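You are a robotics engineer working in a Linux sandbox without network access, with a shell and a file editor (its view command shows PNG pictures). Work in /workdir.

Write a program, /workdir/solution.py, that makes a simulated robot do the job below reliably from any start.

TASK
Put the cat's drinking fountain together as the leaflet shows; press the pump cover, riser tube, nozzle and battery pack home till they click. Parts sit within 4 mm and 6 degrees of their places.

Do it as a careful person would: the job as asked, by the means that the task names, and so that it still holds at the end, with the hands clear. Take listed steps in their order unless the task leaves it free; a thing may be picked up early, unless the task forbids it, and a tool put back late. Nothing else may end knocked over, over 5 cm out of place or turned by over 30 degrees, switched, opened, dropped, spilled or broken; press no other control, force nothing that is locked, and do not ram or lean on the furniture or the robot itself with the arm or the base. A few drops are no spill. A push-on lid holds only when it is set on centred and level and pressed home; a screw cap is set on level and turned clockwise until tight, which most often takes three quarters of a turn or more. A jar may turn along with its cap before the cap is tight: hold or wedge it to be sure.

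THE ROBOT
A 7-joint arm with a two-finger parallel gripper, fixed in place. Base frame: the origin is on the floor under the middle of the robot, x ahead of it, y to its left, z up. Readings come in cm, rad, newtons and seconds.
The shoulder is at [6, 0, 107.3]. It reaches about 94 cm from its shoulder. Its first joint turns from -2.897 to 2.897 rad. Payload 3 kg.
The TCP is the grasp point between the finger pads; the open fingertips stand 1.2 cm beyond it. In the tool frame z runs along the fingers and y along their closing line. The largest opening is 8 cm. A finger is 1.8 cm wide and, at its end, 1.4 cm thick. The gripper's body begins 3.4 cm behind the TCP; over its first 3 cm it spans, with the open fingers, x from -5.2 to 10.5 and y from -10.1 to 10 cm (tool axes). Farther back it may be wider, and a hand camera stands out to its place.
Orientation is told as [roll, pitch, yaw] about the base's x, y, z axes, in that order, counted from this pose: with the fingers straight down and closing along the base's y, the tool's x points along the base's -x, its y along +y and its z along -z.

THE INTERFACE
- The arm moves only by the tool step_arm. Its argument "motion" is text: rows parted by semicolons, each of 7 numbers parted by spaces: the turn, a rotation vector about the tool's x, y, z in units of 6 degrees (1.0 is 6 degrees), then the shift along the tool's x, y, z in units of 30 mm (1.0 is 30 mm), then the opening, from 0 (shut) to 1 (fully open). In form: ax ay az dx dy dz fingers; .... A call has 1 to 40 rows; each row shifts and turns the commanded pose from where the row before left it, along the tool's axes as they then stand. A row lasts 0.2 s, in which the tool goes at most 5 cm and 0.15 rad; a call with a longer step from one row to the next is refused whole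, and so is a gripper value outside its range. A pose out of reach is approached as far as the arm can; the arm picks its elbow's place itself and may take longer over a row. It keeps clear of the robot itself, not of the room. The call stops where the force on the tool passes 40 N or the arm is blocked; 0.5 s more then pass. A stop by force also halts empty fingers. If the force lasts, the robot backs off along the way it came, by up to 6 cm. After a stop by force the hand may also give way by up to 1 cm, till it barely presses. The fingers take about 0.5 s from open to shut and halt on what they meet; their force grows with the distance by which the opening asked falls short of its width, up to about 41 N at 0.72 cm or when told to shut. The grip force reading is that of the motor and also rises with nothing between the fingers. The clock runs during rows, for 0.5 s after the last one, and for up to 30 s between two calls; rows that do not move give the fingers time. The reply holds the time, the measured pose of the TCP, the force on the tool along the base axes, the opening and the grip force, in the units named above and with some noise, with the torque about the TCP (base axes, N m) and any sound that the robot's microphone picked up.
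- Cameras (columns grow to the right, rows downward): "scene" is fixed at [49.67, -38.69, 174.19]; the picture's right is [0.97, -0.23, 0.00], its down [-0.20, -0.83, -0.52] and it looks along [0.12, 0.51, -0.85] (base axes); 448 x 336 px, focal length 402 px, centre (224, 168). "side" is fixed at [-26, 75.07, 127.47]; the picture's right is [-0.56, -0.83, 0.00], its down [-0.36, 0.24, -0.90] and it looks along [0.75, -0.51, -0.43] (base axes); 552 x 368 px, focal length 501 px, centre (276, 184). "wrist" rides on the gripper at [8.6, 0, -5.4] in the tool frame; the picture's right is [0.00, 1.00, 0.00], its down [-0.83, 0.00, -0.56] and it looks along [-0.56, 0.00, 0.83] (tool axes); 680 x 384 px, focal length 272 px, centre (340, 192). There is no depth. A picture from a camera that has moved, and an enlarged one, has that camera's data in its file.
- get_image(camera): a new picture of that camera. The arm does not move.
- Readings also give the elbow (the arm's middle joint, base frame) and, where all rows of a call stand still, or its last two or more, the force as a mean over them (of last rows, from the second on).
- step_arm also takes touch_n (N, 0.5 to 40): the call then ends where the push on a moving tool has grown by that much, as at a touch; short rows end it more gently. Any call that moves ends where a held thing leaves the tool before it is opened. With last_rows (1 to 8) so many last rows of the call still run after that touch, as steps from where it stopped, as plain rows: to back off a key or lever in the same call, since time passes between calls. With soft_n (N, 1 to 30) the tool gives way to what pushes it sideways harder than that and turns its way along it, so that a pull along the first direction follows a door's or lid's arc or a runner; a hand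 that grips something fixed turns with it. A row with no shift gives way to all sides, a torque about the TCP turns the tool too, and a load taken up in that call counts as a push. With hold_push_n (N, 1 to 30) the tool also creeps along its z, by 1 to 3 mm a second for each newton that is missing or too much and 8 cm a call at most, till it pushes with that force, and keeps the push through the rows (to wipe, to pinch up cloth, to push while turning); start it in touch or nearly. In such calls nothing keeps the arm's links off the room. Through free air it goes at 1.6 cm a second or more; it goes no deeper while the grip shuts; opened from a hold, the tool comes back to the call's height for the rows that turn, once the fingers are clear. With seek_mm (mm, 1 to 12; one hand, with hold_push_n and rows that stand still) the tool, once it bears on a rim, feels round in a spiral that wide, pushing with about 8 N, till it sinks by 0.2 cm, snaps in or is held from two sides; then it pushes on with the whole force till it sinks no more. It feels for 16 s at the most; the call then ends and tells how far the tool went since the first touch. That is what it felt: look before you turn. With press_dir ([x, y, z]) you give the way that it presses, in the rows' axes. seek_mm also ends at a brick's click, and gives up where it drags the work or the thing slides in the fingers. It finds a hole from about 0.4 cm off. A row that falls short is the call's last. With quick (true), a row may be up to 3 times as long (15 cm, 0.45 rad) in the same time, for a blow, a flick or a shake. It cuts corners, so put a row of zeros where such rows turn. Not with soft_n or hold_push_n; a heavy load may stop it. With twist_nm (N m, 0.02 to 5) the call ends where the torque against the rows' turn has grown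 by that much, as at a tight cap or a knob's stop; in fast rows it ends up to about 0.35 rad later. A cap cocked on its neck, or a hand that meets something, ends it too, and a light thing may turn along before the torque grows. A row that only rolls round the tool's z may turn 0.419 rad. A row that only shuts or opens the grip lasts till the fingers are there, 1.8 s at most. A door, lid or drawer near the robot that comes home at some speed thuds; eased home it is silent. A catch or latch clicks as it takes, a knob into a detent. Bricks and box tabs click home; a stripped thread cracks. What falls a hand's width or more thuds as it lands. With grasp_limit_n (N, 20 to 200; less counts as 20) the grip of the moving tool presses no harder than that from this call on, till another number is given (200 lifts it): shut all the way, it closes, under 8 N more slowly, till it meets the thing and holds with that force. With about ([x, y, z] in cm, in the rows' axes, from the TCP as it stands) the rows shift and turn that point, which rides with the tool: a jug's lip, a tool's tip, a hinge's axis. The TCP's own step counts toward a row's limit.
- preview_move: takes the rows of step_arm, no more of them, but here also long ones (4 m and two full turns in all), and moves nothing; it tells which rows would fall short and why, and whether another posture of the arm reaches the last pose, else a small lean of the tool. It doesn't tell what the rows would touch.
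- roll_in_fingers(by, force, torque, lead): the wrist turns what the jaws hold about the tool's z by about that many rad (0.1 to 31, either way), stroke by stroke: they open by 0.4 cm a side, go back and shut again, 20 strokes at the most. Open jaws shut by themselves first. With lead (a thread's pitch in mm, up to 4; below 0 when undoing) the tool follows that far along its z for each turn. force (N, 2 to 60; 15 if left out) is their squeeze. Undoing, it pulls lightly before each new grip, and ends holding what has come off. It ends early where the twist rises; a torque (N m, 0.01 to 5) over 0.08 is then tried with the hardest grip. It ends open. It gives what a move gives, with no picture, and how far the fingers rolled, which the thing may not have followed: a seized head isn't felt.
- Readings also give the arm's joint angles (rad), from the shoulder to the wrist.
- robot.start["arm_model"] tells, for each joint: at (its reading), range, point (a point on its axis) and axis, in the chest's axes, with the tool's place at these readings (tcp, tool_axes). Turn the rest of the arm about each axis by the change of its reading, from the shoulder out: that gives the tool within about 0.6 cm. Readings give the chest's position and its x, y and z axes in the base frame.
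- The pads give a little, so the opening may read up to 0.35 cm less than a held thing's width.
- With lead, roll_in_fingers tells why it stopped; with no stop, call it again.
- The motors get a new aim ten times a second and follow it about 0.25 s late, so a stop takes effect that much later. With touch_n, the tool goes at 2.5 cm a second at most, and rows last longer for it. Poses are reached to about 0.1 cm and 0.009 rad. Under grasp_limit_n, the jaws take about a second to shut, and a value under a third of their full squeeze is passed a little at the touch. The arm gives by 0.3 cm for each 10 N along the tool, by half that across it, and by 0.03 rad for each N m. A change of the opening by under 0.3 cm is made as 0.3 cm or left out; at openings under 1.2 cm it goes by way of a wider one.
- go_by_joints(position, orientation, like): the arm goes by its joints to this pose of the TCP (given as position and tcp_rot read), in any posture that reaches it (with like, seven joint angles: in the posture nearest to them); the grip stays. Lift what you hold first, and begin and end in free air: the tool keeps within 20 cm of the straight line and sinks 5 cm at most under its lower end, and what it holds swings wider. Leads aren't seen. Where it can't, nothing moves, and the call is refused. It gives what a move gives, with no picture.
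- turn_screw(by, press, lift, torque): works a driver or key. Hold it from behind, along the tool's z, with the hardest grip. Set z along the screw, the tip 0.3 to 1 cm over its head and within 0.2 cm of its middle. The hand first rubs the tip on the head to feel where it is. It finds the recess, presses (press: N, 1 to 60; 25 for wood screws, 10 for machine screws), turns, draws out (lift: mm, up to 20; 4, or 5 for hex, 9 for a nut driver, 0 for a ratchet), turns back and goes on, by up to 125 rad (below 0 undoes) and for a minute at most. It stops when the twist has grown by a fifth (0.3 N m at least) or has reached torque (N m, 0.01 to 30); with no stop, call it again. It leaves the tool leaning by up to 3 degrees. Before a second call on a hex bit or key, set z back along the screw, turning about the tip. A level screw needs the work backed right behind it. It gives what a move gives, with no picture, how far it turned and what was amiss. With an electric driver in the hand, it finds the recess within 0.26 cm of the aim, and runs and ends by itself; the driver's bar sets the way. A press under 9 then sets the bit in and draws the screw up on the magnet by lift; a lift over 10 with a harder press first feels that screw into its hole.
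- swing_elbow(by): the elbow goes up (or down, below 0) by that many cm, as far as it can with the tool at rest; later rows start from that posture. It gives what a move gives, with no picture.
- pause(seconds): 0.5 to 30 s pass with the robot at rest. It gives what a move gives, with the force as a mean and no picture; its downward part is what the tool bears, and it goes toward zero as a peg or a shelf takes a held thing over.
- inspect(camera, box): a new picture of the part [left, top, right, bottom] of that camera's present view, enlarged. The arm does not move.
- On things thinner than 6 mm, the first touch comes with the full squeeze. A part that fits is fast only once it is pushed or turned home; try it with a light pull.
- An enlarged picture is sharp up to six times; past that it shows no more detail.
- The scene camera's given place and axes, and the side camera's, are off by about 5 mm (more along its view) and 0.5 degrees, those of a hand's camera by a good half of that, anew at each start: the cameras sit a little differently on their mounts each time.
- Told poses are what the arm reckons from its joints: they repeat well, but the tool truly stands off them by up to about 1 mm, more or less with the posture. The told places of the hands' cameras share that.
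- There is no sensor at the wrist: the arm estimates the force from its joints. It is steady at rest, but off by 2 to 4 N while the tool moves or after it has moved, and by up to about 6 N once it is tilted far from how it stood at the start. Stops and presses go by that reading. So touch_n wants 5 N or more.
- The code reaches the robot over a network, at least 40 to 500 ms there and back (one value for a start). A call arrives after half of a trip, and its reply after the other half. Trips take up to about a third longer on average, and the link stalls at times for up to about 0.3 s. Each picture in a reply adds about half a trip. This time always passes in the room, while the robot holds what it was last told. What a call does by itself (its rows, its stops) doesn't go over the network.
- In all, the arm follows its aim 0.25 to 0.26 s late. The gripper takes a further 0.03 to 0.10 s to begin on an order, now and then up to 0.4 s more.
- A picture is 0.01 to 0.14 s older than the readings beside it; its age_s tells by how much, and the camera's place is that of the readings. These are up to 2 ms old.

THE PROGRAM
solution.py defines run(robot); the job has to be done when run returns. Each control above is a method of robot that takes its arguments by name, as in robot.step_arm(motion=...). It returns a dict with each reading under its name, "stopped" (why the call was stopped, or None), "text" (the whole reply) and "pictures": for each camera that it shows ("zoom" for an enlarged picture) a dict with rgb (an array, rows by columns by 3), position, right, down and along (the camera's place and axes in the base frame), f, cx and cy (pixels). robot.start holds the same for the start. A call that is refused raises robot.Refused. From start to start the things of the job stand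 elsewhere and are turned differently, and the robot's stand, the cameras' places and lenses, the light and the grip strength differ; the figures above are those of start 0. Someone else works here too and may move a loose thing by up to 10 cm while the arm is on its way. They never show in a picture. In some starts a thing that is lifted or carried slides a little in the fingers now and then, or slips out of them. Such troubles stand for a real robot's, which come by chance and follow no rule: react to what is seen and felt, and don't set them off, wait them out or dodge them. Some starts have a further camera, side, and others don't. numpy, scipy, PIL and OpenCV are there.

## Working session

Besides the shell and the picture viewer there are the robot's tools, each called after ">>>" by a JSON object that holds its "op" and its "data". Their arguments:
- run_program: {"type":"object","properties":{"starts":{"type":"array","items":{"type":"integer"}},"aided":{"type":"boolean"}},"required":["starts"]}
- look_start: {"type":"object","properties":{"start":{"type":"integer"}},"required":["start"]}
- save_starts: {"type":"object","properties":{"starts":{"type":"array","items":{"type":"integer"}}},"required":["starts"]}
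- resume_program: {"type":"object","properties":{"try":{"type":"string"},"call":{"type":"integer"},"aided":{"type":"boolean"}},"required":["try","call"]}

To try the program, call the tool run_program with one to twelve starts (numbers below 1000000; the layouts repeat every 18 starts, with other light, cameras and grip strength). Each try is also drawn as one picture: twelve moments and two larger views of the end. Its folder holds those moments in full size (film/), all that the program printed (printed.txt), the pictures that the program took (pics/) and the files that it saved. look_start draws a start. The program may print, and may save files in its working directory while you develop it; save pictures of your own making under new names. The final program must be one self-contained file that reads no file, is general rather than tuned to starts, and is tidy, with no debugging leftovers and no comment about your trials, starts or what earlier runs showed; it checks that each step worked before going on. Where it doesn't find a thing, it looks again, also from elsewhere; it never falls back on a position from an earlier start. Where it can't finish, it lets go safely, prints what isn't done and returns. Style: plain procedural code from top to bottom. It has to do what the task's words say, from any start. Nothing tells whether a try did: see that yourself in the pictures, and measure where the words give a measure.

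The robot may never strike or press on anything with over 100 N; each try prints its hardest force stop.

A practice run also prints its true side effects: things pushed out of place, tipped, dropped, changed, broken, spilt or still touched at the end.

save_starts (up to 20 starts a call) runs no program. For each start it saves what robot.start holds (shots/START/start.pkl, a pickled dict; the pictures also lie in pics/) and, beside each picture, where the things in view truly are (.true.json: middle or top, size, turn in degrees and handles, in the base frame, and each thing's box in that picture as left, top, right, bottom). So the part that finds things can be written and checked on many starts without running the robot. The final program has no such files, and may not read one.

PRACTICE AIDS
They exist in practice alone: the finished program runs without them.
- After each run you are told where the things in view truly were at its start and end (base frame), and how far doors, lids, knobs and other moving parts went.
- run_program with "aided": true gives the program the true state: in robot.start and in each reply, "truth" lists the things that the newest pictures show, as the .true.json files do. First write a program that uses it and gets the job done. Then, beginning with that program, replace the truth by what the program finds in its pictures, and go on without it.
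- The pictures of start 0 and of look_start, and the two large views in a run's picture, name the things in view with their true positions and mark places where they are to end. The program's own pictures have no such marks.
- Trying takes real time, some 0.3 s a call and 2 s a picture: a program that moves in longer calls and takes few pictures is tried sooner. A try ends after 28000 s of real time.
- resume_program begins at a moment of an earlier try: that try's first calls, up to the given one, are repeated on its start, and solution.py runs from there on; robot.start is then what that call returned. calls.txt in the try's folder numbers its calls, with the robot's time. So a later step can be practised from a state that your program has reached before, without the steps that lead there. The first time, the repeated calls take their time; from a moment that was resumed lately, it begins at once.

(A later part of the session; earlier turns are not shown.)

```bash
cd /workdir && wc -l src/*.py && cat src/a_head.py src/b_parts.py src/c_arm.py
```

```text
  103 src/a_head.py
  112 src/b_parts.py
  140 src/c_arm.py
  184 src/d_vision.py
  106 src/e_find.py
  138 src/f_plan.py
  392 src/g_look.py
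  491 src/h_job.py
 1666 total
"""Put the cat's drinking fountain together.

Lengths are in cm, angles in rad, and a pose is a 4x4 matrix in the base frame. Each part is found
with the wrist camera, picked up, measured in the fingers, set over its measured seat, lowered or
pressed home, and looked at again before the next one is fetched.
"""
from itertools import product
from types import SimpleNamespace

import cv2
import numpy as np
from numpy.linalg import inv, norm
from scipy.ndimage import map_coordinates
from scipy.spatial import cKDTree
from scipy.spatial.transform import Rotation

job = SimpleNamespace()     # what is known about the robot and the table in this run
UP = np.array([0.0, 0.0, 1.0])


# ---------------------------------------------------------------- geometry

def pose(at=(0, 0, 0), turn=(0, 0, 0)):
    """The pose (or stack of poses) with this place and rotation vector."""
    at = np.asarray(at, float)
    T = np.tile(np.eye(4), at.shape[:-1] + (1, 1))
    T[..., :3, :3] = Rotation.from_rotvec(np.array(turn, float)).as_matrix()
    T[..., :3, 3] = at
    return T


def apply(T, points):
    return points @ np.swapaxes(T[..., :3, :3], -1, -2) + T[..., None, :3, 3]


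def shifted(T, by):
    return pose(by, 0 * np.asarray(by)) @ T


def turn_of(T):
    return Rotation.from_matrix(T[:3, :3]).as_rotvec()


def heading(v):
    return np.arctan2(v[1], v[0])


def level(angle):
    return np.stack([np.cos(angle), np.sin(angle), 0 * np.asarray(angle)], -1)


def tilt_of(T):
    return np.arccos(np.clip(T[2, 2], -1, 1))


def lathe(*outline, at=(0, 0, 0)):
    """A round solid from its (radius, height) outline, which runs outward, up and back in."""
    outline = np.array(outline, float)
    sides = np.roll(outline, -1, 0) - outline
    lengths = norm(sides, axis=1)
    sides /= lengths[:, None]
    gap = 0.06 + 0.03 * outline[:, 0].max()
    points, tangents, walls = [], [], []
    for corner, before, side, length in zip(outline, np.roll(sides, 1, 0), sides, lengths):
        if corner[0] > 0 and before[0] * side[1] - before[1] * side[0] > 0.6:
            angles = np.linspace(0, 2 * np.pi, int(2 * np.pi * corner[0] / gap), endpoint=False)
            points.append(corner[0] * level(angles) + corner[1] * UP + at)
            tangents.append(level(angles + np.pi / 2))
        if side[1] > 0.3:
            walls += [[*(corner + s * side), *side] for s in np.arange(gap / 2, length, gap)]
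    section = np.zeros(np.int32(outline.max(0)[::-1] * 50) + 6, np.uint8)
    cv2.fillPoly(section, [np.int32(np.round(outline * 50)) + [0, 2]], 1)
    radius = outline[:, 0].max()
    return SimpleNamespace(points=np.vstack(points), tangents=np.vstack(tangents), at=np.array(at), outline=outline,
                           walls=np.array(walls), rounding=0, section=cv2.erode(section, np.ones((5, 5))),
                           low=np.add(at, [-radius, -radius, outline[:, 1].min()]),
                           high=np.add(at, [radius, radius, outline[:, 1].max()]))


def wires(*ends):
    """Straight edges, each given by its two ends."""
    points, tangents = [], []
    for a, b in np.array(ends, float):
        count = int(np.clip(norm(b - a) / 0.15, 6, 40))
        points.append(np.linspace(a, b, count + 2)[1:-1])
        tangents.append(np.tile((b - a) / norm(b - a), (count, 1)))
    return SimpleNamespace(points=np.vstack(points), tangents=np.vstack(tangents), walls=(), rounding=0, low=None, outline=None)


def rectangle(x, y, z, gap=0.0):
    """The ends of a level rectangle's sides, drawn back from its corners by gap."""
    return [side for s in (-1, 1) for side in (((s * x, gap - y, z), (s * x, y - gap, z)),
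                                               ((gap - x, s * y, z), (x - gap, s * y, z)))]


def block(x, y, z, rounding):
    """A box with rounded edges that stands on its origin, with these half widths and this height."""
    posts = [((i * x, j * y, rounding), (i * x, j * y, z - rounding)) for i in (-1, 1) for j in (-1, 1)]
    piece = wires(*rectangle(x, y, 0, rounding), *rectangle(x, y, z, rounding), *posts)
    piece.outward = np.sign(piece.points - z / 2 * UP) * (abs(piece.tangents) < 0.5)
    piece.low, piece.high = np.array([-x, -y, 0]) + 0.7 * rounding, np.array([x, y, z]) - 0.7 * rounding
    piece.rounding, piece.section = rounding, None
    return piece


# ---------------------------------------------------------------- the parts, each standing on its origin

POCKETS = 4.5 * level(np.pi / 2 + np.arange(3) * 2 * np.pi / 3)
SHAPES = {
    'bowl': [lathe((0, 0), (8.5, 0), (8.5, 8.4), (8.15, 8.4), (8.0, 8.25), (8.0, 5.4), (7.2, 5.4), (7.2, 1), (0, 1)),
             lathe((1.8, 1), (2.1, 1), (2.1, 1.55), (1.95, 1.55), (1.8, 1.4))],
    'holder': [block(1.7, 2.8, 3.6, 0.4), wires(*rectangle(1.17, 2.17, 3.6), *rectangle(1.05, 2.05, 3.48))],
    'pump': [lathe((0, 0), (1.7, 0), (1.7, 2.6), (0.68, 2.6), (0.56, 2.45), (0.56, 0.8), (0, 0.8))],
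    'impeller': [lathe((0, 0), (0.48, 0), (0.48, 1.7), (0.9, 1.7), (0.9, 1.8), (0.22, 1.8), (0.22, 2.6), (0, 2.6)),
                 wires(*[apply(pose(turn=k * np.pi / 3 * UP), np.array([(0.22, y, 2.6), (0.9, y, 2.6)]))
                         for k in range(6) for y in (-0.055, 0.055)])],
    'cover': [lathe((0, 0), (2.0, 0), (2.0, 2.1), (0.48, 2.1), (0.48, 3.0), (0.36, 3.3), (0, 3.3))],
    'sleeve': [lathe((2.13, 0), (2.8, 0), (2.8, 3.4), (2.13, 3.4))],
    'riser': [lathe((0.5, 0), (1.2, 0), (1.2, 0.3), (0.71, 0.3), (0.71, 7.2), (0.62, 7.5), (0.5, 7.5))],
    'basket': [lathe((0.85, 0), (7.87, 0), (7.87, 1.5), (7.6, 1.5), (7.6, 0.3), (1.12, 0.3), (1.12, 3.4), (0.85, 3.4))]
    + [lathe((2.29, 0.3), (2.58, 0.3), (2.58, 0.9), (2.44, 0.9), (2.29, 0.77), at=pocket) for pocket in POCKETS],
    'filter': [lathe((0, 0), (2.08, 0), (2.2, 0.13), (2.2, 1.45), (2.06, 1.6), (0, 1.6))],
    'dish': [lathe((1.17, 0), (7.8, 0), (7.8, 0.7), (8.7, 0.7), (8.7, 0.9), (7.63, 0.9), (7.45, 0.2), (1.5, 0.2), (1.5, 2.2), (1.17, 2.2))],
    'flower': [lathe((0.76, 0), (1.3, 0), (1.3, 1.0), (2.75, 1.0), (2.75, 1.5), (0.76, 1.5))],
    'nozzle': [lathe((0.18, 0), (1.1, 0), (1.1, 1.2), (0.95, 1.48), (0.6, 1.7), (0.18, 1.72))],
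    'battery': [block(1, 2, 6.18, 0.3), wires(*rectangle(0.6, 1.4, 6.2))],
    'block': [block(2.2, 2.2, 1.6, 0.1)],
}
FINGER_EDGES = [wires(*[((x0, side * y0, z0), (x1, side * y1, z1)) for side in (-1, 1) for x0, y0, z0, x1, y1, z1 in (
    (0.88, 4.2, 0.955, 0.88, 4.9, 0.955), (0.88, 4.96, 0.85, 0.88, 4.96, -0.45),
    (0.7, 4.87, -0.55, -0.8, 4.87, -0.55), (-0.895, 4.2, -0.55, -0.895, 4.8, -0.55))])]

# How far a part that is not round may stand turned from how it is thought to.
TURNING = {'impeller': 0.55, 'basket': 0.1, 'battery': 0.15, 'holder': 0.05}

FALLEN = 0.75       # a part that tilts by more than this has to be stood up first

# How the two long parts lie on the table, with their tops toward +x.
LYING = {'riser': pose((-3.75, 0, 1.2), (0, 1.64, 0)), 'battery': pose((-3.1, 0, 1.0), (0, np.pi / 2, 0))}

# Colours against the table's, as ranges of log red/green, log blue/green, log brightness and contrast.
COLOURS = {
    'grey': ((-0.05, 0.05), (-0.05, 0.05), (-0.7, 0.15), (0, 0.05)),
    'table': ((-0.055, 0.055), (-0.055, 0.055), (-0.5, 0.3), (0, 0.035)),
    'steel': ((-0.07, 0.09), (-0.08, 0.07), (-0.35, 0.13), (0, 9)),
    'pale': ((-0.06, 0.07), (-0.07, 0.06), (-0.12, 2), (0, 9)),
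    'white': ((-0.06, 0.07), (-0.07, 0.06), (0.1, 2), (0, 9)),
    'spoked': ((-0.07, 0.08), (-0.08, 0.07), (-0.3, 2), (0.035, 9)),
    'black': ((-0.06, 0.06), (-0.03, 0.1), (-3, -0.3), (0, 9)),
    'speckled': ((0, 0.3), (-0.45, -0.02), (-3, -0.25), (0, 9)),
    'pale blue': ((-0.28, -0.08), (0.03, 0.2), (-0.8, 0.5), (0, 9)),
    'blue': ((-0.6, -0.2), (0.3, 0.8), (-1.5, 0.3), (0, 9)),
    'orange': ((0.38, 0.9), (-1.1, -0.3), (-1, 0.3), (0, 9)),
    'pink': ((0.22, 0.55), (0.03, 0.25), (-0.5, 0.6), (0, 9)),
    'yellow': ((0.06, 0.3), (-1.5, -0.5), (-0.8, 0.4), (0, 9)),
    'green': ((-1, -0.35), (-0.3, 0), (-1.5, 0.2), (0, 9)),
    'wood': ((0.12, 0.33), (-0.55, -0.2), (-0.5, 0.4), (0, 9)),
}


def ring(radius, z, count=10):
    return radius * level(np.arange(count) * 2 * np.pi / count) + z * UP


def patch(x, y, z):
    return np.array([(i * x, j * y, z) for i in (0, -1, -0.5, 0.5, 1) for j in (-1, 1)])


# Each thing on the table: its colour, points of its top that show it, and the radius that it covers.
LOOKS = {
    'bowl': ('pale blue', ring(8.25, 8.4), 8.5),
    'dish': ('steel', ring(4.5, 0.2), 8.7),
    'basket': ('pale', ring(6.2, 0.4), 7.85),
    'sleeve': ('blue', ring(2.46, 3.4), 2.8),
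    'flower': ('pink', ring(1.8, 1.5), 2.75),
    'battery': ('green', patch(2.5, 1.4, 2.0), 3.7),
    'cover': ('orange', ring(1.3, 2.1), 2.0),
    'nozzle': ('yellow', ring(0.6, 1.6), 1.1),
    'filter': ('speckled', ring(1.3, 1.6), 2.2),
    'pump': ('black', ring(1.2, 2.6), 1.7),
    'block': ('wood', ring(1.5, 1.6), 3.1),
    'riser': ('white', patch(3.0, 0.25, 1.2), 3.9),
    'impeller': ('spoked', ring(0.55, 2.3), 0.9),
}

# The leaflet leans back from the middle of its lower edge: half its width, its run, height and depth.
LEAFLET = SimpleNamespace(half=21.0, run=13.5, height=26.5, depth=19.3)

# How a standing part is held: the height of the fingertips above its foot, and its width there.
# The second grip, lower down, serves to move a part that is hard to get at.
GRIPS = {
    'pump': ((2.12, 3.4), (0.9, 3.4)), 'impeller': ((2.05, 1.8), (1.3, 1.8)), 'cover': ((2.2, 0.96), (0.7, 4.0)),
    'sleeve': ((2.4, 5.6), (1.5, 5.6)), 'riser': ((5.3, 1.4),) * 2, 'basket': ((1.6, 2.2),) * 2,
    'filter': ((0.85, 4.4), (0.5, 4.4)), 'dish': ((0.8, 3.0),) * 2, 'flower': ((0.6, 5.5),) * 2,
    'nozzle': ((0.3, 2.2),) * 2, 'battery': ((4.6, 4.0),) * 2,
}
FOAM_OPENING = 5.25     # the sleeve is held lightly, so that it stays nearly round

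# How a part that has fallen over is held: how far from its foot, and its width there.
WAISTS = {'pump': (1.7, 3.4), 'impeller': (2.05, 1.8), 'cover': (1.3, 4.0), 'sleeve': (2.3, 5.6), 'riser': (5.95, 1.4),
          'filter': (0.9, 4.4), 'flower': (1.25, 5.5), 'nozzle': (0.8, 2.2), 'battery': (5.3, 4.0)}

# The leaflet's steps in their order: what a part goes onto, its seat's height above the table,
# and how far above the seat the two first meet.
STEPS = {
    'pump': ('bowl', 1.0, 0.55), 'impeller': ('pump', 1.8, 1.8), 'cover': ('pump', 2.8, 1.6),
    'sleeve': ('cover', 1.0, 3.9), 'riser': ('cover', 4.93, 1.2), 'basket': ('riser', 5.4, 7.0),
    'filter': ('basket', 5.7, 0.6), 'dish': ('basket', 7.72, 4.7), 'flower': ('riser', 9.93, 2.5),
    'nozzle': ('riser', 11.6, 0.85), 'battery': ('holder', 1.0, 2.6),
}
# The parts that click home, and from how far above their seats they have to be pressed.
CLICKS = {'cover': 0.6, 'riser': 0.6, 'nozzle': 0.9, 'battery': 1.4}
WIDE = ('basket', 'dish')
END_FOR_END = pose((0, 0, 6.2), (np.pi, 0, 0))      # the battery the other way round
HOLDER = pose((10.4, 0, 0))


# ---------------------------------------------------------------- moving the arm

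DOWN = pose(turn=(0, np.pi, 0))


def hand_at(at, yaw, lean=0.0):
    """The hand with its camera behind it as seen along yaw, and its fingers leaning forward by lean."""
    return pose(at, yaw * UP) @ pose(turn=(0, -lean, 0)) @ DOWN


def bearing(point):
    return heading(point - job.shoulder)


def on_table(radius, angle):
    return job.shoulder * (1, 1, 0) + radius * level(angle) + job.table * UP


def hand_values(T):
    """A hand pose as place, lean and roll of the wrist, with the roll counted within the last joint's range."""
    local = pose(turn=-bearing(T[:3, 3]) * UP) @ T @ DOWN
    axis = np.cross(UP, local[:3, 2])
    lean = axis * tilt_of(local) / max(norm(axis), 1e-9)
    roll = heading((pose(turn=-lean) @ local)[:3, 0])
    return np.r_[T[:3, 3], lean, (roll + 2.36) % (2 * np.pi) - 2.36]


def between(start, end, pace=4.0, turn=0.13):
    """Hand poses, one for each row, on the way from start to end: straight, but for a bend round the robot."""
    first, last = hand_values(start), hand_values(end)
    nearest = min(36, *(norm(v[:2] - job.shoulder[:2]) for v in (first, last)))

    def poses(shares):
        v = first + shares[:, None] * (last - first)
        out = v[:, :2] - job.shoulder[:2]
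        v[:, :2] += out * np.maximum(nearest / norm(out, axis=1, keepdims=True) - 1, 0)
        facing = pose(v[:, :3], heading(out.T)[:, None] * UP)
        return facing @ pose(0 * v[:, :3], v[:, 3:6]) @ pose(0 * v[:, :3], v[:, 6:] * UP) @ DOWN

    shares = np.linspace(0, 1, 61)
    steps = inv(poses(shares[:-1])) @ poses(shares[1:])
    turns = Rotation.from_matrix(steps[:, :3, :3]).magnitude()
    rows = np.r_[0, np.cumsum(np.maximum(norm(steps[:, :3, 3], axis=1) / pace, turns / turn) + 1e-6)]
    return list(poses(np.interp(np.linspace(0, rows[-1], int(rows[-1]) + 2)[1:], rows, shares)))


def motion(start, poses):
    rows = []
    for T in poses:
        step = job.offset @ inv(start) @ T @ inv(job.offset)
        rows.append(' '.join('%.4f' % v for v in (*turn_of(step) / np.radians(6), *step[:3, 3] / 3, job.opening / 8)))
        start = T
    return ';'.join(rows)


def note(reply):
    told = pose(reply['position'], Rotation.from_euler('xyz', reply['tcp_rot']).as_rotvec()) @ DOWN
    job.tool, job.force = told @ job.offset, reply['force']
    job.width, job.squeeze, job.joints = reply['width'], reply['finger_force'], reply['joint angles']
    job.clicked |= any(word in str(reply.get('heard')) for word in ('snap', 'click'))
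    return reply


def send(poses, **options):
    """Run the rows that lead through these poses. Returns why they were stopped, or None."""
    for first in range(0, len(poses), 40):
        stopped = note(job.robot.step_arm(motion=motion(job.aim, poses[first:first + 40]), **options))['stopped']
        job.aim = job.tool if stopped else poses[first:first + 40][-1]
        if stopped:
            return stopped
    return None


def gripping(width):
    """Whether the fingers bear on something of about this width. A low force is read again, since foam gives way."""
    for _ in range(3):
        if job.squeeze < 0.45:
            send([job.aim])
    return job.squeeze >= 0.45 and job.width > 0.5 * width


def check_hold():
    if job.held:
        job.held.last_seen = job.tool[:3, 3]
        if not gripping(job.held.width):
            job.held.pose, job.held = None, None
            raise RuntimeError('it slipped out of the fingers')


def move(goal, pace=4.0):
    """Take the hand straight to a pose through free air."""
    for _ in range(4):
        stopped = send(between(job.aim, goal, pace))
        check_hold()
        if stopped and 'left the tool' not in stopped:
            raise RuntimeError('the arm was stopped: ' + stopped)
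        miss = inv(job.aim) @ job.tool
        close = norm(miss[:3, 3]) < 0.16 and norm(turn_of(miss)) < 0.02
        job.aim = job.aim @ pose(0.25 * miss[:3, 3], 0.25 * turn_of(miss)) if close else job.tool
        if close and not stopped:
            return
    if norm(job.tool[:3, 3] - goal[:3, 3]) > 0.4:
        raise RuntimeError('the hand did not get there')


def rise(by, pace=4.0):
    move(shifted(job.aim, by * UP), pace)


def lower(goal, pace=0.3, touch=6):
    """Go toward a pose till something holds the hand up. Returns how far short of it the hand ended."""
    short = np.inf
    for _ in range(6):
        stopped = send(between(job.aim, goal, pace), touch_n=touch)
        check_hold()
        before, short = short, norm(job.tool[:3, 3] - goal[:3, 3])
        if not stopped or short < 0.15 or (before - short < 0.12 and 'left the tool' not in stopped):
            break
    return short


def set_fingers(opening):
    job.opening = float(np.clip(opening, 0, 8))
    return send([job.aim])


def push(force, **options):
    """Push straight down with a force, giving way to what pushes the hand sideways."""
    eased = shifted(job.aim, np.multiply(job.force, (0.012, 0.012, 0)))
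    send([eased] * 10, hold_push_n=force, press_dir=[float(v) for v in -job.tool[2, :3]], **options)


def ease_off():
    """Take the push off the hand again."""
    for _ in range(5):
        if job.force[2] > 4:
            send([shifted(job.aim, 0.03 * (job.force[2] - 1) * UP)])
    job.aim = job.tool
```

```bash
cd /workdir && cat src/f_plan.py src/g_look.py
```

```text
# ---------------------------------------------------------------- keeping clear of things

CELL, SPAN = 0.25, 120.0
# Boxes round the gripper's body, the box behind it, the camera, its bracket and the wrist.
HAND_BOXES = (((-2, -10.2, -10), (2, 10.2, -3.4)), ((-5.2, -1.4, -8.4), (-2, 1.4, -4.45)),
              ((7.9, -1.4, -8.5), (10.9, 1.4, -6.4)), ((8.5, -1.4, -6.4), (9.9, 1.4, -5.3)),
              ((2, -0.5, -10), (8, 0.5, -7.5)), ((-4.5, -4.5, -16), (4.5, 4.5, -11)), ((-6, -6, -27), (6, 6, -17)))


def box_points(boxes, gap):
    points = []
    for low, high in boxes:
        grid = np.stack(np.meshgrid(*[np.linspace(a, b, int((b - a) / gap) + 2) for a, b in zip(low, high)]), -1)
        points.append(grid[((grid == low) | (grid == high)).any(-1)])
    return np.vstack(points)


HAND = np.vstack([box_points(HAND_BOXES[:-2], 1.1), box_points(HAND_BOXES[-2:], 2.5)])


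def cells(points):
    return (points[..., :2] - job.shoulder[:2] + SPAN) / CELL


def relief(*without):
    """Maps of the height of all that stands on the table, widened by a tight and by an ample margin."""
    top = np.zeros((int(2 * SPAN / CELL),) * 2, np.float32)

    def fill(points, height, hole=None):
        area = cv2.fillConvexPoly(np.zeros(top.shape, np.uint8), cv2.convexHull(np.int32(cells(points) + 0.5)), 1)
        if hole is not None:
            cv2.fillConvexPoly(area, np.int32(cells(hole) + 0.5), 0)
        np.maximum(top, height, out=top, where=area > 0)

    for thing in job.things:
        if thing.pose is None or any(thing is other for other in without):
            continue
        for piece in SHAPES[thing.kind]:
            if piece.outline is None or tilt_of(thing.pose) > 0.3:
                points = apply(thing.pose, piece.points)
                fill(points, points[:, 2].max())
                continue
            for (outer, z0), (inner, z1) in zip(piece.outline, np.roll(piece.outline, -1, 0)):
                if inner < outer:
                    rims = [apply(thing.pose, ring(r, max(z0, z1), 48) + piece.at) for r in (outer, inner - 0.1)]
                    fill(rims[0], rims[0][:, 2].max(), rims[1] if inner > 2 else None)
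    if job.leaflet is not None:
        for share_up in np.linspace(0, 1, 25)[:-1]:
            low, high = (-LEAFLET.half, share_up * LEAFLET.run, 0), (LEAFLET.half, LEAFLET.depth, 0)
            fill(apply(job.leaflet, corners(low, high)), job.table + (share_up + 0.04) * LEAFLET.height)
    return [cv2.dilate(top, cv2.getStructuringElement(cv2.MORPH_ELLIPSE, (size, size))) for size in (5, 13)]


def headroom(heights, poses, points):
    """How far each point, carried to each pose, stands above the height map."""
    placed = apply(poses, points)
    return placed[..., 2] - heights[lookup(heights, cells(placed))]


def strain(poses):
    """A cost for hand poses near the end of the arm's reach or the wrist's roll; infinite beyond them."""
    along = poses[:, :3, 2]
    out = poses[:, :3, 3] - 21.0 * along - job.shoulder
    across = out - (out * along).sum(1, keepdims=True) * along
    wrist = out - 8.8 * across / norm(across, axis=1, keepdims=True)
    stretch, folded = norm(wrist, axis=1), norm(np.maximum(wrist, (-np.inf, -np.inf, 0)), axis=1)
    roll = np.array([hand_values(T)[6] for T in poses])
    cost = 0.3 * np.maximum(stretch - 67, 0) + 0.15 * np.maximum(28 - folded, 0) + 0.1 * abs(roll)
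    cost += 3 * np.maximum(abs(roll - 0.785) - 2.6, 0)
    return np.where((stretch < 71.3) & (folded > 17.8) & (abs(roll - 0.785) < 2.95), cost, np.inf)


def risk(maps, poses, opening=None):
    """A cost for hand poses that come near something; infinite where they would touch it."""
    points = HAND if opening is None else np.vstack([HAND, box_points(fingers(opening), 0.6)])
    cost = strain(poses)
    live = np.flatnonzero(np.isfinite(cost))
    heights = apply(poses[live], HAND)[..., 2].min(1) - job.table
    touching = (headroom(maps[0], poses[live], points).min(1) < 0.1) | (heights < 0.5)
    touching |= apply(poses[live], points)[..., 2].min(1) < job.table - 0.1
    near = (headroom(maps[1], poses[live], points) < 0.8).sum(1)
    cost[live] += np.where(touching, np.inf, 0.25 * np.sqrt(near) + np.maximum(1.5 - heights, 0))
    return cost


def way_to(goal):
    """The corners of a way to a pose: up, across above everything, and down."""
    load = apply(job.hold, SHAPES[job.held.kind][0].points[::4]) if job.held else np.zeros((0, 3))
    points = np.vstack([HAND, box_points(fingers(job.opening), 1.0), load])
    heights = np.maximum(relief(job.held)[1], job.table)
    across = np.array([job.aim, *between(job.aim, goal, 1.5, 0.1)])
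    z = (across[:, 2, 3] - headroom(heights, across, points).min(1)).max() + 2.0
    z = max(z, min(job.aim[2, 3], goal[2, 3]))
    return [shifted(T, max(z - T[2, 3], 0) * UP) for T in (job.aim, goal)] + [goal]


def reachable(*poses):
    """Whether the arm can follow the way to the first of these poses, and on through the others."""
    way = [job.aim, *way_to(poses[0]), *poses[1:]]
    rows = [T for a, b in zip(way, way[1:]) for T in between(a, b, 15, 0.3)]
    return 'fall short' not in job.robot.preview_move(motion=motion(job.aim, rows))['text']


def travel(goal, feeling=False):
    """Take the hand to a pose, clear of everything. With feeling it comes down slowly, ready to stop at a touch."""
    for corner in way_to(goal)[:2 if feeling else 3]:
        if abs(corner - job.aim).max() > 0.05:
            move(corner)
    if feeling and lower(goal, 0.5, 8) > 0.6:
        raise RuntimeError('something is in the way')


def unwind():
    """Bring the arm back into its usual posture if its shoulder or its wrist has wound far round."""
    toward = bearing(job.tool[:3, 3])
    if abs(job.joints[0] - toward) < 1.3 and abs(job.joints[4]) < 1.6:
        return
    radius = np.clip(norm((job.tool[:3, 3] - job.shoulder)[:2]), 36, 50)
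    try:
        travel(hand_at(on_table(radius, toward) + 36 * UP, toward))
    except RuntimeError as trouble:
        if 'did not get there' not in str(trouble) or job.tool[2, 3] < job.table + 10:
            raise
    place, toward = [float(v) for v in on_table(50, job.toward) + 36 * UP], float(job.toward)
    note(job.robot.go_by_joints(position=place, orientation=[0, 0, toward], like=[toward, 0, 0, 2.2, 0, 1.1, 0]))
    job.aim = job.tool
    check_hold()


def cheapest(poses, costs, lift=0.0):
    """The index of the cheapest hand pose that the arm reaches from above, or None."""
    unwind()
    for index in np.argsort(costs, kind='stable')[:12]:
        if np.isfinite(costs[index]) and reachable(shifted(poses[index], lift * UP), poses[index]):
            return index
    return None


# ---------------------------------------------------------------- looking

def camera_of(raw):
    axes = Rotation.from_matrix(np.array([raw['right'], raw['down'], raw['along']]).T)
    return pose(raw['position'], axes.as_rotvec())


def picture(points=None):
    """A wrist picture, enlarged round these points if any are given."""
    if points is None:
        raw = job.robot.get_image(camera='wrist')['pictures']['wrist']
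    else:
        lens = job.robot.start['pictures']['wrist']
        size = np.array(lens['rgb'].shape[1::-1])
        whole = SimpleNamespace(pose=job.tool @ inv(job.offset) @ job.mount @ job.mount_error,
                                f=lens['f'], centre=np.array([lens['cx'], lens['cy']]))
        pixels = np.clip(project(whole, points), 0, size)
        half = size * np.clip((np.ptp(pixels, axis=0) / size).max() * 0.5, 0.1, 0.5)
        middle = np.clip((pixels.min(0) + pixels.max(0)) / 2, half, size - half)
        box = [int(v) for v in np.r_[middle - half, middle + half]]
        raw = job.robot.inspect(camera='wrist', box=box)['pictures']['zoom']
    tool = camera_of(raw) @ inv(job.mount) @ job.offset
    boxes = [SimpleNamespace(low=low, high=high, section=None) for low, high in fingers(job.width)]
    pic = SimpleNamespace(rgb=raw['rgb'], pose=camera_of(raw) @ job.mount_error, f=raw['f'], tool=tool, width=job.width,
                          centre=np.array([raw['cx'], raw['cy']]) - 0.5, size=np.array(raw['rgb'].shape[1::-1]),
                          fingers=(boxes, tool))
    find_edges(pic)
    return pic


def around(kind, T, margin):
    """Points that enclose a thing with a margin, to frame a picture of it."""
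    points = apply(T, SHAPES[kind][0].points[::3])
    return np.vstack([points + margin * side for side in ring(1, 0, 4)])


def look_at(point, distance, lean=-0.45, rolls=(0.0, 0.8, -0.8)):
    """Aim the wrist camera at a point from as near as can be to the given lean and roll of the hand."""
    poses, costs = [], []
    for roll in rolls:
        for other in lean + np.arange(-3, 7) * 0.14:
            T = hand_at((0, 0, 0), bearing(point) + roll, other)
            poses.append(shifted(T, point - apply(T @ job.mount, distance * UP[None])[0]))
            costs.append(3 * abs(other - lean) + 0.5 * abs(roll - rolls[0]))
    poses = np.array(poses)
    costs += risk(relief(), shifted(poses, -2 * UP), 8) + 0.2 * np.maximum(32 - norm(poses[:, :2, 3] - job.shoulder[:2], axis=1), 0)
    best = cheapest(poses, costs)
    if best is None:
        raise RuntimeError('there is no way to look there')
    travel(poses[best])


def named(kind):
    return next(thing for thing in job.things if thing.kind == kind)


def centre_of(kind):
    return (SHAPES[kind][0].low + SHAPES[kind][0].high) / 2


def middle_of(thing):
    return apply(thing.pose, centre_of(thing.kind)[None])[0]


def lowest(kind, poses):
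    return apply(poses, SHAPES[kind][0].points[::2])[..., 2].min(-1)


def others_than(*things):
    return [(SHAPES[other.kind], other.pose) for other in job.things
            if other.pose is not None and not any(other is thing for thing in (*things, job.held))]


def overview(point, distance=42):
    look_at(point, distance)
    pic = picture()
    find_colours(pic)
    return pic


def views_of(point, distance, radius=None):
    """Pictures of a place from up to three sides, enlarged round it if a radius is given."""
    pics = []
    for rolls in ((-1.5, -1.0, -0.5), (0.0, 0.3, -0.3), (1.7, 1.1, 0.55)):
        try:
            look_at(point, distance, 0.0, rolls)
        except RuntimeError as trouble:
            print('A view was left out: %s.' % trouble)
            continue
        pics.append(picture(None if radius is None else point + np.vstack([np.eye(3), -np.eye(3)]) * radius))
    return pics


def sightings(pics, kind):
    """Where the pictures show a thing of this kind, the surest place first."""
    rest = inv(LYING.get(kind, np.eye(4)))
    seen = sorted((found for pic in pics for found in spot(pic, kind)), key=lambda found: -found[0])
    places = []
    while seen:
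        same = [norm((T @ rest - seen[0][1] @ rest)[:3, 3]) < 1.5 for _, T in seen]
        scores = [score for (score, _), alike in zip(seen, same) if alike] + [0]
        if scores[0] > 0.42:
            places.append((scores[0] + 0.25 * scores[1], seen[0][1]))
        seen = [found for found, alike in zip(seen, same) if not alike]
    return [T for _, T in sorted(places, key=lambda place: -place[0])]


def blank_leaflet(pic):
    if job.leaflet is not None:
        blank(pic, apply(job.leaflet, leaflet_points((-1.03, 1.03), (-0.01, 1))))


def blank_fountain(pic):
    blank(pic, apply(named('bowl').pose, np.vstack([ring(8.7, 0, 24), ring(8.8, 8.4, 24)])))
    if named('holder').pose is not None:
        blank(pic, apply(named('holder').pose, corners((-2, -3, 0), (2, 3, 3.9))))
    blank_leaflet(pic)


def take_stock(pics):
    """Note where the pictures show the loose things, and mark those that they show as seen."""
    for pic in pics:
        blank_fountain(pic)
    for thing in job.things:
        thing.seen = False
    for kind in list(LOOKS)[1:]:
        loose = [thing for thing in job.things if thing.kind == kind and not thing.fitted]
        places = [SimpleNamespace(kind=kind, pose=T) for T in sightings(pics, kind)] if loose else []
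        for other in (thing for thing in job.things if thing.seen):
            reach = LOOKS[other.kind][2] + 0.5 * min(LOOKS[kind][2], 2)
            places = [place for place in places if norm((middle_of(place) - middle_of(other))[:2]) > reach]
        for limit in (2.5, 14, np.inf):
            for thing in (thing for thing in loose if not thing.seen):
                old = None if thing.pose is None else middle_of(thing)
                in_view = old is not None and any(share(pic, pic.clear, old + ring(2, 0)) > 0.9 for pic in pics)
                if (limit == 14 and not in_view) or (limit == np.inf) != (old is None):
                    continue
                near = [place for place in places if old is None or norm(middle_of(place) - old) < limit]
                if near:
                    reverse = kind == 'battery' and old is not None and near[0].pose[:3, 2] @ thing.pose[:3, 2] < 0
                    thing.pose, thing.seen = near[0].pose @ END_FOR_END if reverse else near[0].pose, True
                    places = [place for place in places if place is not near[0]]


def find_bowl():
    """Find the bowl, beginning in the direction in which the scene camera sees the table."""
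    for radius, turn in ((55, 0), (66, -0.25), (66, 0.25), (44, 0.3), (44, -0.3), (55, 0.6), (55, -0.6)):
        places = sightings([overview(on_table(radius, job.toward + turn))], 'bowl')
        if places:
            named('bowl').pose, job.middle = places[0], places[0][:3, 3]
            return
    raise RuntimeError('the bowl is not to be seen')


def find_leaflet():
    """Find the leaflet, which stands at the back of the table, behind the parts."""
    toward = (job.toward + bearing(job.middle)) / 2
    for radius, turn, apart in ((69, 0, 0.19), (76, 0, 0.25), (69, 0.25, 0.15), (69, -0.25, 0.15)):
        pics = [overview(on_table(radius, toward + turn + side)) for side in (-apart, apart)]
        for pic in pics:
            blank_fountain(pic)
        T, score = leaflet_in(pics, on_table(77, toward + turn))
        if score > 0.8:
            job.leaflet = T
            return
    raise RuntimeError('the leaflet is not to be seen')


def calibrate():
    """Look at the bowl from four sides to learn how the camera truly sits, then at the open fingers."""
    bowl = named('bowl')
    pics, terms, sums = [], [np.diag(1 / np.array([9, 9, 0.1, 0.4, 0.4, 0.4, 0.005, 0.005, 0.005]))], [np.zeros(9)]
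    for roll, lean, distance in ((-1.5, -0.1, 23), (0, -0.5, 28), (0, -0.05, 20), (1.55, -0.1, 23), (3.1, -0.15, 22)):
        look_at(bowl.pose[:3, 3] + 5 * UP, distance, lean, (roll,))
        pics.append(picture(around('bowl', bowl.pose, 3)))
        T, quality = fit(pics[-1:], SHAPES['bowl'], bowl.pose, (1.5, 1.5, 1.5, 0.02, 0.02, 0), frame=shifted(bowl.pose, 7 * UP))
        for height in (1, 8.4) if quality > 0.45 else ():
            seen, axes = apply(T, height * UP[None])[0], pics[-1].pose[:3, :3]
            terms.append(np.c_[np.eye(3), -axes, np.cross(np.eye(3), seen - pics[-1].pose[:3, 3]) @ axes] / 0.05)
            sums.append((seen - height * UP - bowl.pose[:3, 3]) / 0.05)
    answer = np.linalg.lstsq(np.vstack(terms), np.concatenate(sums), rcond=None)[0]
    if len(terms) < 7 or (np.vstack(terms) @ answer - np.concatenate(sums)).std() > 3:
        raise RuntimeError('the bowl could not be measured')
    job.table += answer[2]
    bowl.pose = shifted(bowl.pose, answer[:3])
    job.mount_error = pose(answer[3:6], answer[6:])
    for pic in pics:
        pic.pose = pic.pose @ job.mount_error
    find_holder(pics)
    pic = picture(apply(job.tool, corners((-1.3, -6, -1), (1.3, 6, 1.5))))
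    pic.fingers = ((), pic.tool)
    T, quality = fit([pic], FINGER_EDGES, pic.tool, (0.25, 0.25, 0.25, 0, 0, 0), frame=pic.tool)
    if quality > 0.5:
        job.offset = inv(pic.tool) @ T
        job.aim, job.tool = job.aim @ job.offset, job.tool @ job.offset


def find_holder(pics):
    """Turn the bowl's pose till the battery holder on its side is where the pictures show it."""
    bowl, turns = named('bowl'), np.arange(0, 2 * np.pi, 0.015)
    scores = np.zeros(len(turns))
    for part in np.array_split(np.arange(len(turns)), 30):
        poses = pose(np.tile(bowl.pose[:3, 3], (len(part), 1)), turns[part, None] * UP) @ HOLDER
        for pic in pics:
            points, tangents = shown(pic, SHAPES['holder'], poses[len(part) // 2], [(SHAPES['bowl'], bowl.pose)])
            if len(points):
                scores[part] += len(points) * (match(pic, points, tangents, poses, 2.0) - 0.2)
    bowl.pose = pose(bowl.pose[:3, 3], turns[scores.argmax()] * UP)
    named('holder').pose = bowl.pose @ HOLDER


def check_bowl():
    """Look whether the bowl still stands where it did; if not, find it again, with all that is in it."""
    bowl = named('bowl')
    top, before = named('dish') if named('dish').fitted else bowl, bowl.pose
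    pic = overview(middle_of(top), 38)
    T, quality = fit([pic], SHAPES[top.kind], top.pose, (0.8, 0.8, 0, 0, 0, 0), others_than(top))
    if quality > 0.35 and norm((T - top.pose)[:3, 3]) < 0.3:
        return
    T = fit([pic], SHAPES[top.kind][:1], top.pose, (11, 11, 0, 0, 0, 0))[0]
    pics = views_of(np.r_[T[:2, 3], job.table + 5], 24, 13)
    T, quality = fit(pics, SHAPES[top.kind][:1], T, (1.5, 1.5, 0, 0, 0, 0))
    if quality > 0.35 and norm((T - top.pose)[:3, 3]) > 0.2:
        bowl.pose = shifted(before, (T - top.pose)[:3, 3])
        find_holder(pics)
        for thing in job.things:
            if thing.fitted and thing.kind in STEPS:
                thing.pose = bowl.pose @ inv(before) @ thing.pose


def survey():
    """Look the table over in front of the leaflet; for what is still missing, look again from nearer by."""
    wide = [(x, -24, 42) for x in (-36, -12, 12, 36)]
    close = [(x, y, 30) for x, y in ((38, -36), (13, -36), (-13, -36), (-38, -36), (-38, -10), (-13, -10), (13, -10), (38, -10))]
    pics = []
    for views in (wide, close):
        for x, y, distance in views:
            try:
                pics.append(overview(apply(job.leaflet, np.array([[x, y, 0]]))[0], distance))
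            except RuntimeError as trouble:
                print('A view was left out: %s.' % trouble)
        take_stock(pics)
        if all(thing.pose is not None for thing in job.things if thing.kind in STEPS):
            break
    job.views += [SimpleNamespace(pose=pic.pose, f=pic.f, centre=pic.centre, size=pic.size, table=pic.masks['table'])
                  for pic in pics]


def turn_basket(pic, T, others):
    """The basket's pose, turned so that its pockets lie where the picture shows them."""
    points, tangents = outline(pic.pose[:3, 3], SHAPES['basket'][1:], T, others)
    poses = T @ pose(np.zeros((140, 3)), np.arange(-70, 70)[:, None] * 0.015 * UP)
    return poses[match(pic, points, tangents, poses, 3.0).argmax()]


def patch_end(pic, T):
    """+1 if the battery's black patch shows at its top, -1 if at its foot, 0 if neither end shows well."""
    for sign, z in ((1, 6.2), (-1, 0)):
        face = apply(T, patch(0.35, 0.9, z))
        toward = pic.pose[:3, 3] - face[0]
        if sign * toward @ T[:3, 2] > 0.25 * norm(toward) and visible(pic, face, others_than(named('battery'))).mean() > 0.7:
            red, green, _ = np.median(pic.rgb[lookup(pic.rgb, project(pic, face))], 0) + 3.0
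            return sign if green < 1.35 * red else -sign
    return 0


def measure(thing, reach, enough=0.3):
    """Measure a thing that rests as it is thought to, within reach cm. Returns whether it is there."""
    kind, others = thing.kind, others_than(thing)
    pic = picture(around(kind, thing.pose, reach))
    turning = TURNING.get(kind, 0.0 if tilt_of(thing.pose) < 0.15 else 0.2) if tilt_of(thing.pose) < FALLEN else 0.2
    guesses, pivot = [thing.pose], pose(middle_of(thing))
    if kind == 'riser' and tilt_of(thing.pose) > FALLEN:
        guesses.append(pivot @ pose(turn=np.pi * UP) @ inv(pivot) @ thing.pose)
    if kind == 'basket':
        rim = fit([pic], SHAPES[kind][:1], thing.pose, (reach, reach, 0, 0, 0, 0), others)[0]
        guesses = [turn_basket(pic, rim, ())]
    T, quality = max((fit([pic], SHAPES[kind], T, (reach, reach, 0, 0, 0, turning), others, pivot) for T in guesses),
                     key=lambda result: result[1])
    if quality > enough:
        thing.pose = T @ END_FOR_END if kind == 'battery' and patch_end(pic, T) < 0 else T
    return quality > enough


def confirm(thing):
    """Look for a part that rests in the usual way at or near its last place. Returns whether it is there."""
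    for _ in range(2):
        before = middle_of(thing)
        pic = overview(before, 32 if LOOKS[thing.kind][2] > 7 else 28)
        if tilt_of(thing.pose) > FALLEN or thing.kind not in LYING:
            take_stock([pic])
        if norm(middle_of(thing) - before) < 4:
            break
    return measure(thing, 1.2, 0.38)


def colour_peaks(pics, thing, near):
    """Up to three points round a place where the pictures agree that there is something of a part's colour."""
    colour, _, radius = LOOKS[thing.kind]
    grid = np.mgrid[-14:14:0.5, -14:14:0.5, 0.7:13:0.5].reshape(3, -1).T + (*near[:2], job.table)
    shares = []
    for pic in pics:
        pic.clear[:] = True
        blank_leaflet(pic)
        for other in job.things:
            confusing = not other.fitted and (LOOKS[other.kind][2] < 7 or thing.kind in ('impeller', 'riser'))
            if other is not thing and other.pose is not None and (confusing or other.kind in ('holder', 'filter')):
                blank(pic, around(other.kind, other.pose, 0.5))
        mask = pic.masks[colour] | pic.masks['black' if thing.kind == 'impeller' else colour]
        blurred = cv2.GaussianBlur(np.float32(mask & pic.clear), (0, 0), 0.5 * radius * pic.f / norm(pic.pose[:3, 3] - near))
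        pixels = project(pic, grid)
        shares.append(blurred[lookup(blurred, pixels)] * in_frame(pic, pixels))
    shares = np.sort(shares, axis=0)
    scores, peaks = shares[-1] * shares[-2] * (0.3 + shares[0]), []
    while len(peaks) < 3 and scores.max() > 0.012:
        peaks.append(grid[scores.argmax()])
        scores[norm(grid - peaks[-1], axis=1) < 2 + 1.5 * radius] = 0
    return peaks


def pose_in(pics, thing, point, reach):
    """The pose, however tilted, that best explains these pictures of a part with its middle near a point."""
    kind, others, centre = thing.kind, others_than(thing), centre_of(thing.kind)
    shape = SHAPES[kind][:1] if kind == 'basket' else SHAPES[kind]
    steepest = {'basket': 1.0, 'dish': 1.0, 'filter': 1.6, 'sleeve': 1.6, 'battery': 1.6}.get(kind, 3.2)
    shifts = np.random.default_rng(0).uniform(-reach, reach, (700, 3))
    blur = 0.17 * reach * pics[0].f / norm(pics[0].pose[:3, 3] - point)
    trials = []
    for tilt in np.arange(0, steepest, np.pi / 10):
        for yaw in np.linspace(0, 2 * np.pi, 20 if kind == 'battery' else int(1.5 + 19 * np.sin(tilt)), endpoint=False):
            for spin in {'impeller': (0, np.pi / 6), 'battery': (0, np.pi / 2)}.get(kind, (0,)):
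                T = pose(point, yaw * UP) @ pose(turn=(0, tilt, 0)) @ pose(-centre, spin * UP)
                poses = shifted(T, np.maximum(shifts, (-reach, -reach, job.table - lowest(kind, T))))
                scores = sum((match(*view, poses, blur) for view in outlines(pics, shape, T, others, 50)), np.zeros(len(poses)))
                trials.append((scores.max(), poses[scores.argmax()]))
    results, spin = [], 0.3 if kind in ('impeller', 'battery') else 0
    for _, T in trials[:1] + sorted(trials[1:], key=lambda trial: -trial[0])[:9]:
        for size in (0.4 * reach, 0.15):
            T, quality = fit(pics, shape, T, (size, size, size, 0.2, 0.2, spin), others, T @ pose(centre))
        count = sum(len(points) for _, points, _ in outlines(pics, shape, T, others))
        results.append((np.sqrt(count) * (quality - 0.2), T, quality))
    return max(results, key=lambda result: result[0])[1:]


def examine(thing, point, reach):
    """Look closely from three sides at what may be a part, and note how it lies. Returns whether it is that part."""
    kind, radius = thing.kind, LOOKS[thing.kind][2]
    pics = views_of(point, 19 + 1.2 * radius, 1.3 * radius + reach + 1)
    T, quality = pose_in(pics, thing, point, reach) if len(pics) > 1 else (None, 0)
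    if quality < 0.36:
        return False
    if abs(lowest(kind, T) - job.table) < 0.35:
        T = pose(T[:3, 3], heading(T[:3, 0]) * UP) if tilt_of(T) < 0.12 else T
        T = shifted(T, (job.table - lowest(kind, T)) * UP)
    if kind == 'basket':
        T = turn_basket(pics[1], T, others_than(thing))
    thing.pose = T @ END_FOR_END if kind == 'battery' and sum(patch_end(pic, T) for pic in pics) < 0 else T
    return True


def hunt(thing, near):
    """Look for a part round a place, whether it stands, has fallen over or lies on something. Returns whether it is found."""
    pics = views_of(np.r_[near[:2], job.table + 2], 32)
    for pic in pics:
        find_colours(pic)
    thing.pose = None
    take_stock(pics)
    leads = [(middle_of(thing), 1.0)] if thing.seen else []
    if LOOKS[thing.kind][2] > 7:
        leads.append((np.r_[near[:2], job.table + 6], 6.0))
    elif len(pics) > 1:
        leads += [(peak, 0.7 + 0.25 * LOOKS[thing.kind][2]) for peak in colour_peaks(pics, thing, near)]
    if any(examine(thing, point, reach) for point, reach in leads):
        return True
    thing.pose = None
    return False


def locate(thing):
    """Find a loose part: where it was last seen, near there, by the bowl, or else anywhere on the table."""
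    if thing.pose is not None:
        thing.last_seen = middle_of(thing)
        if examine(thing, thing.last_seen, 1.0) if thing.astray else confirm(thing):
            return True
    if thing.last_seen is not None and (hunt(thing, thing.last_seen) or hunt(thing, middle_of(named('bowl')))):
        return True
    survey()
    places = [] if thing.pose is None else [middle_of(thing)]
    places += list(apply(job.leaflet, np.array([(x, y, 0) for x in (-12, 12, -36, 36) for y in (-34, -12)])))
    return any(hunt(thing, place) for place in places if norm((place - job.shoulder)[:2]) < 90)
```

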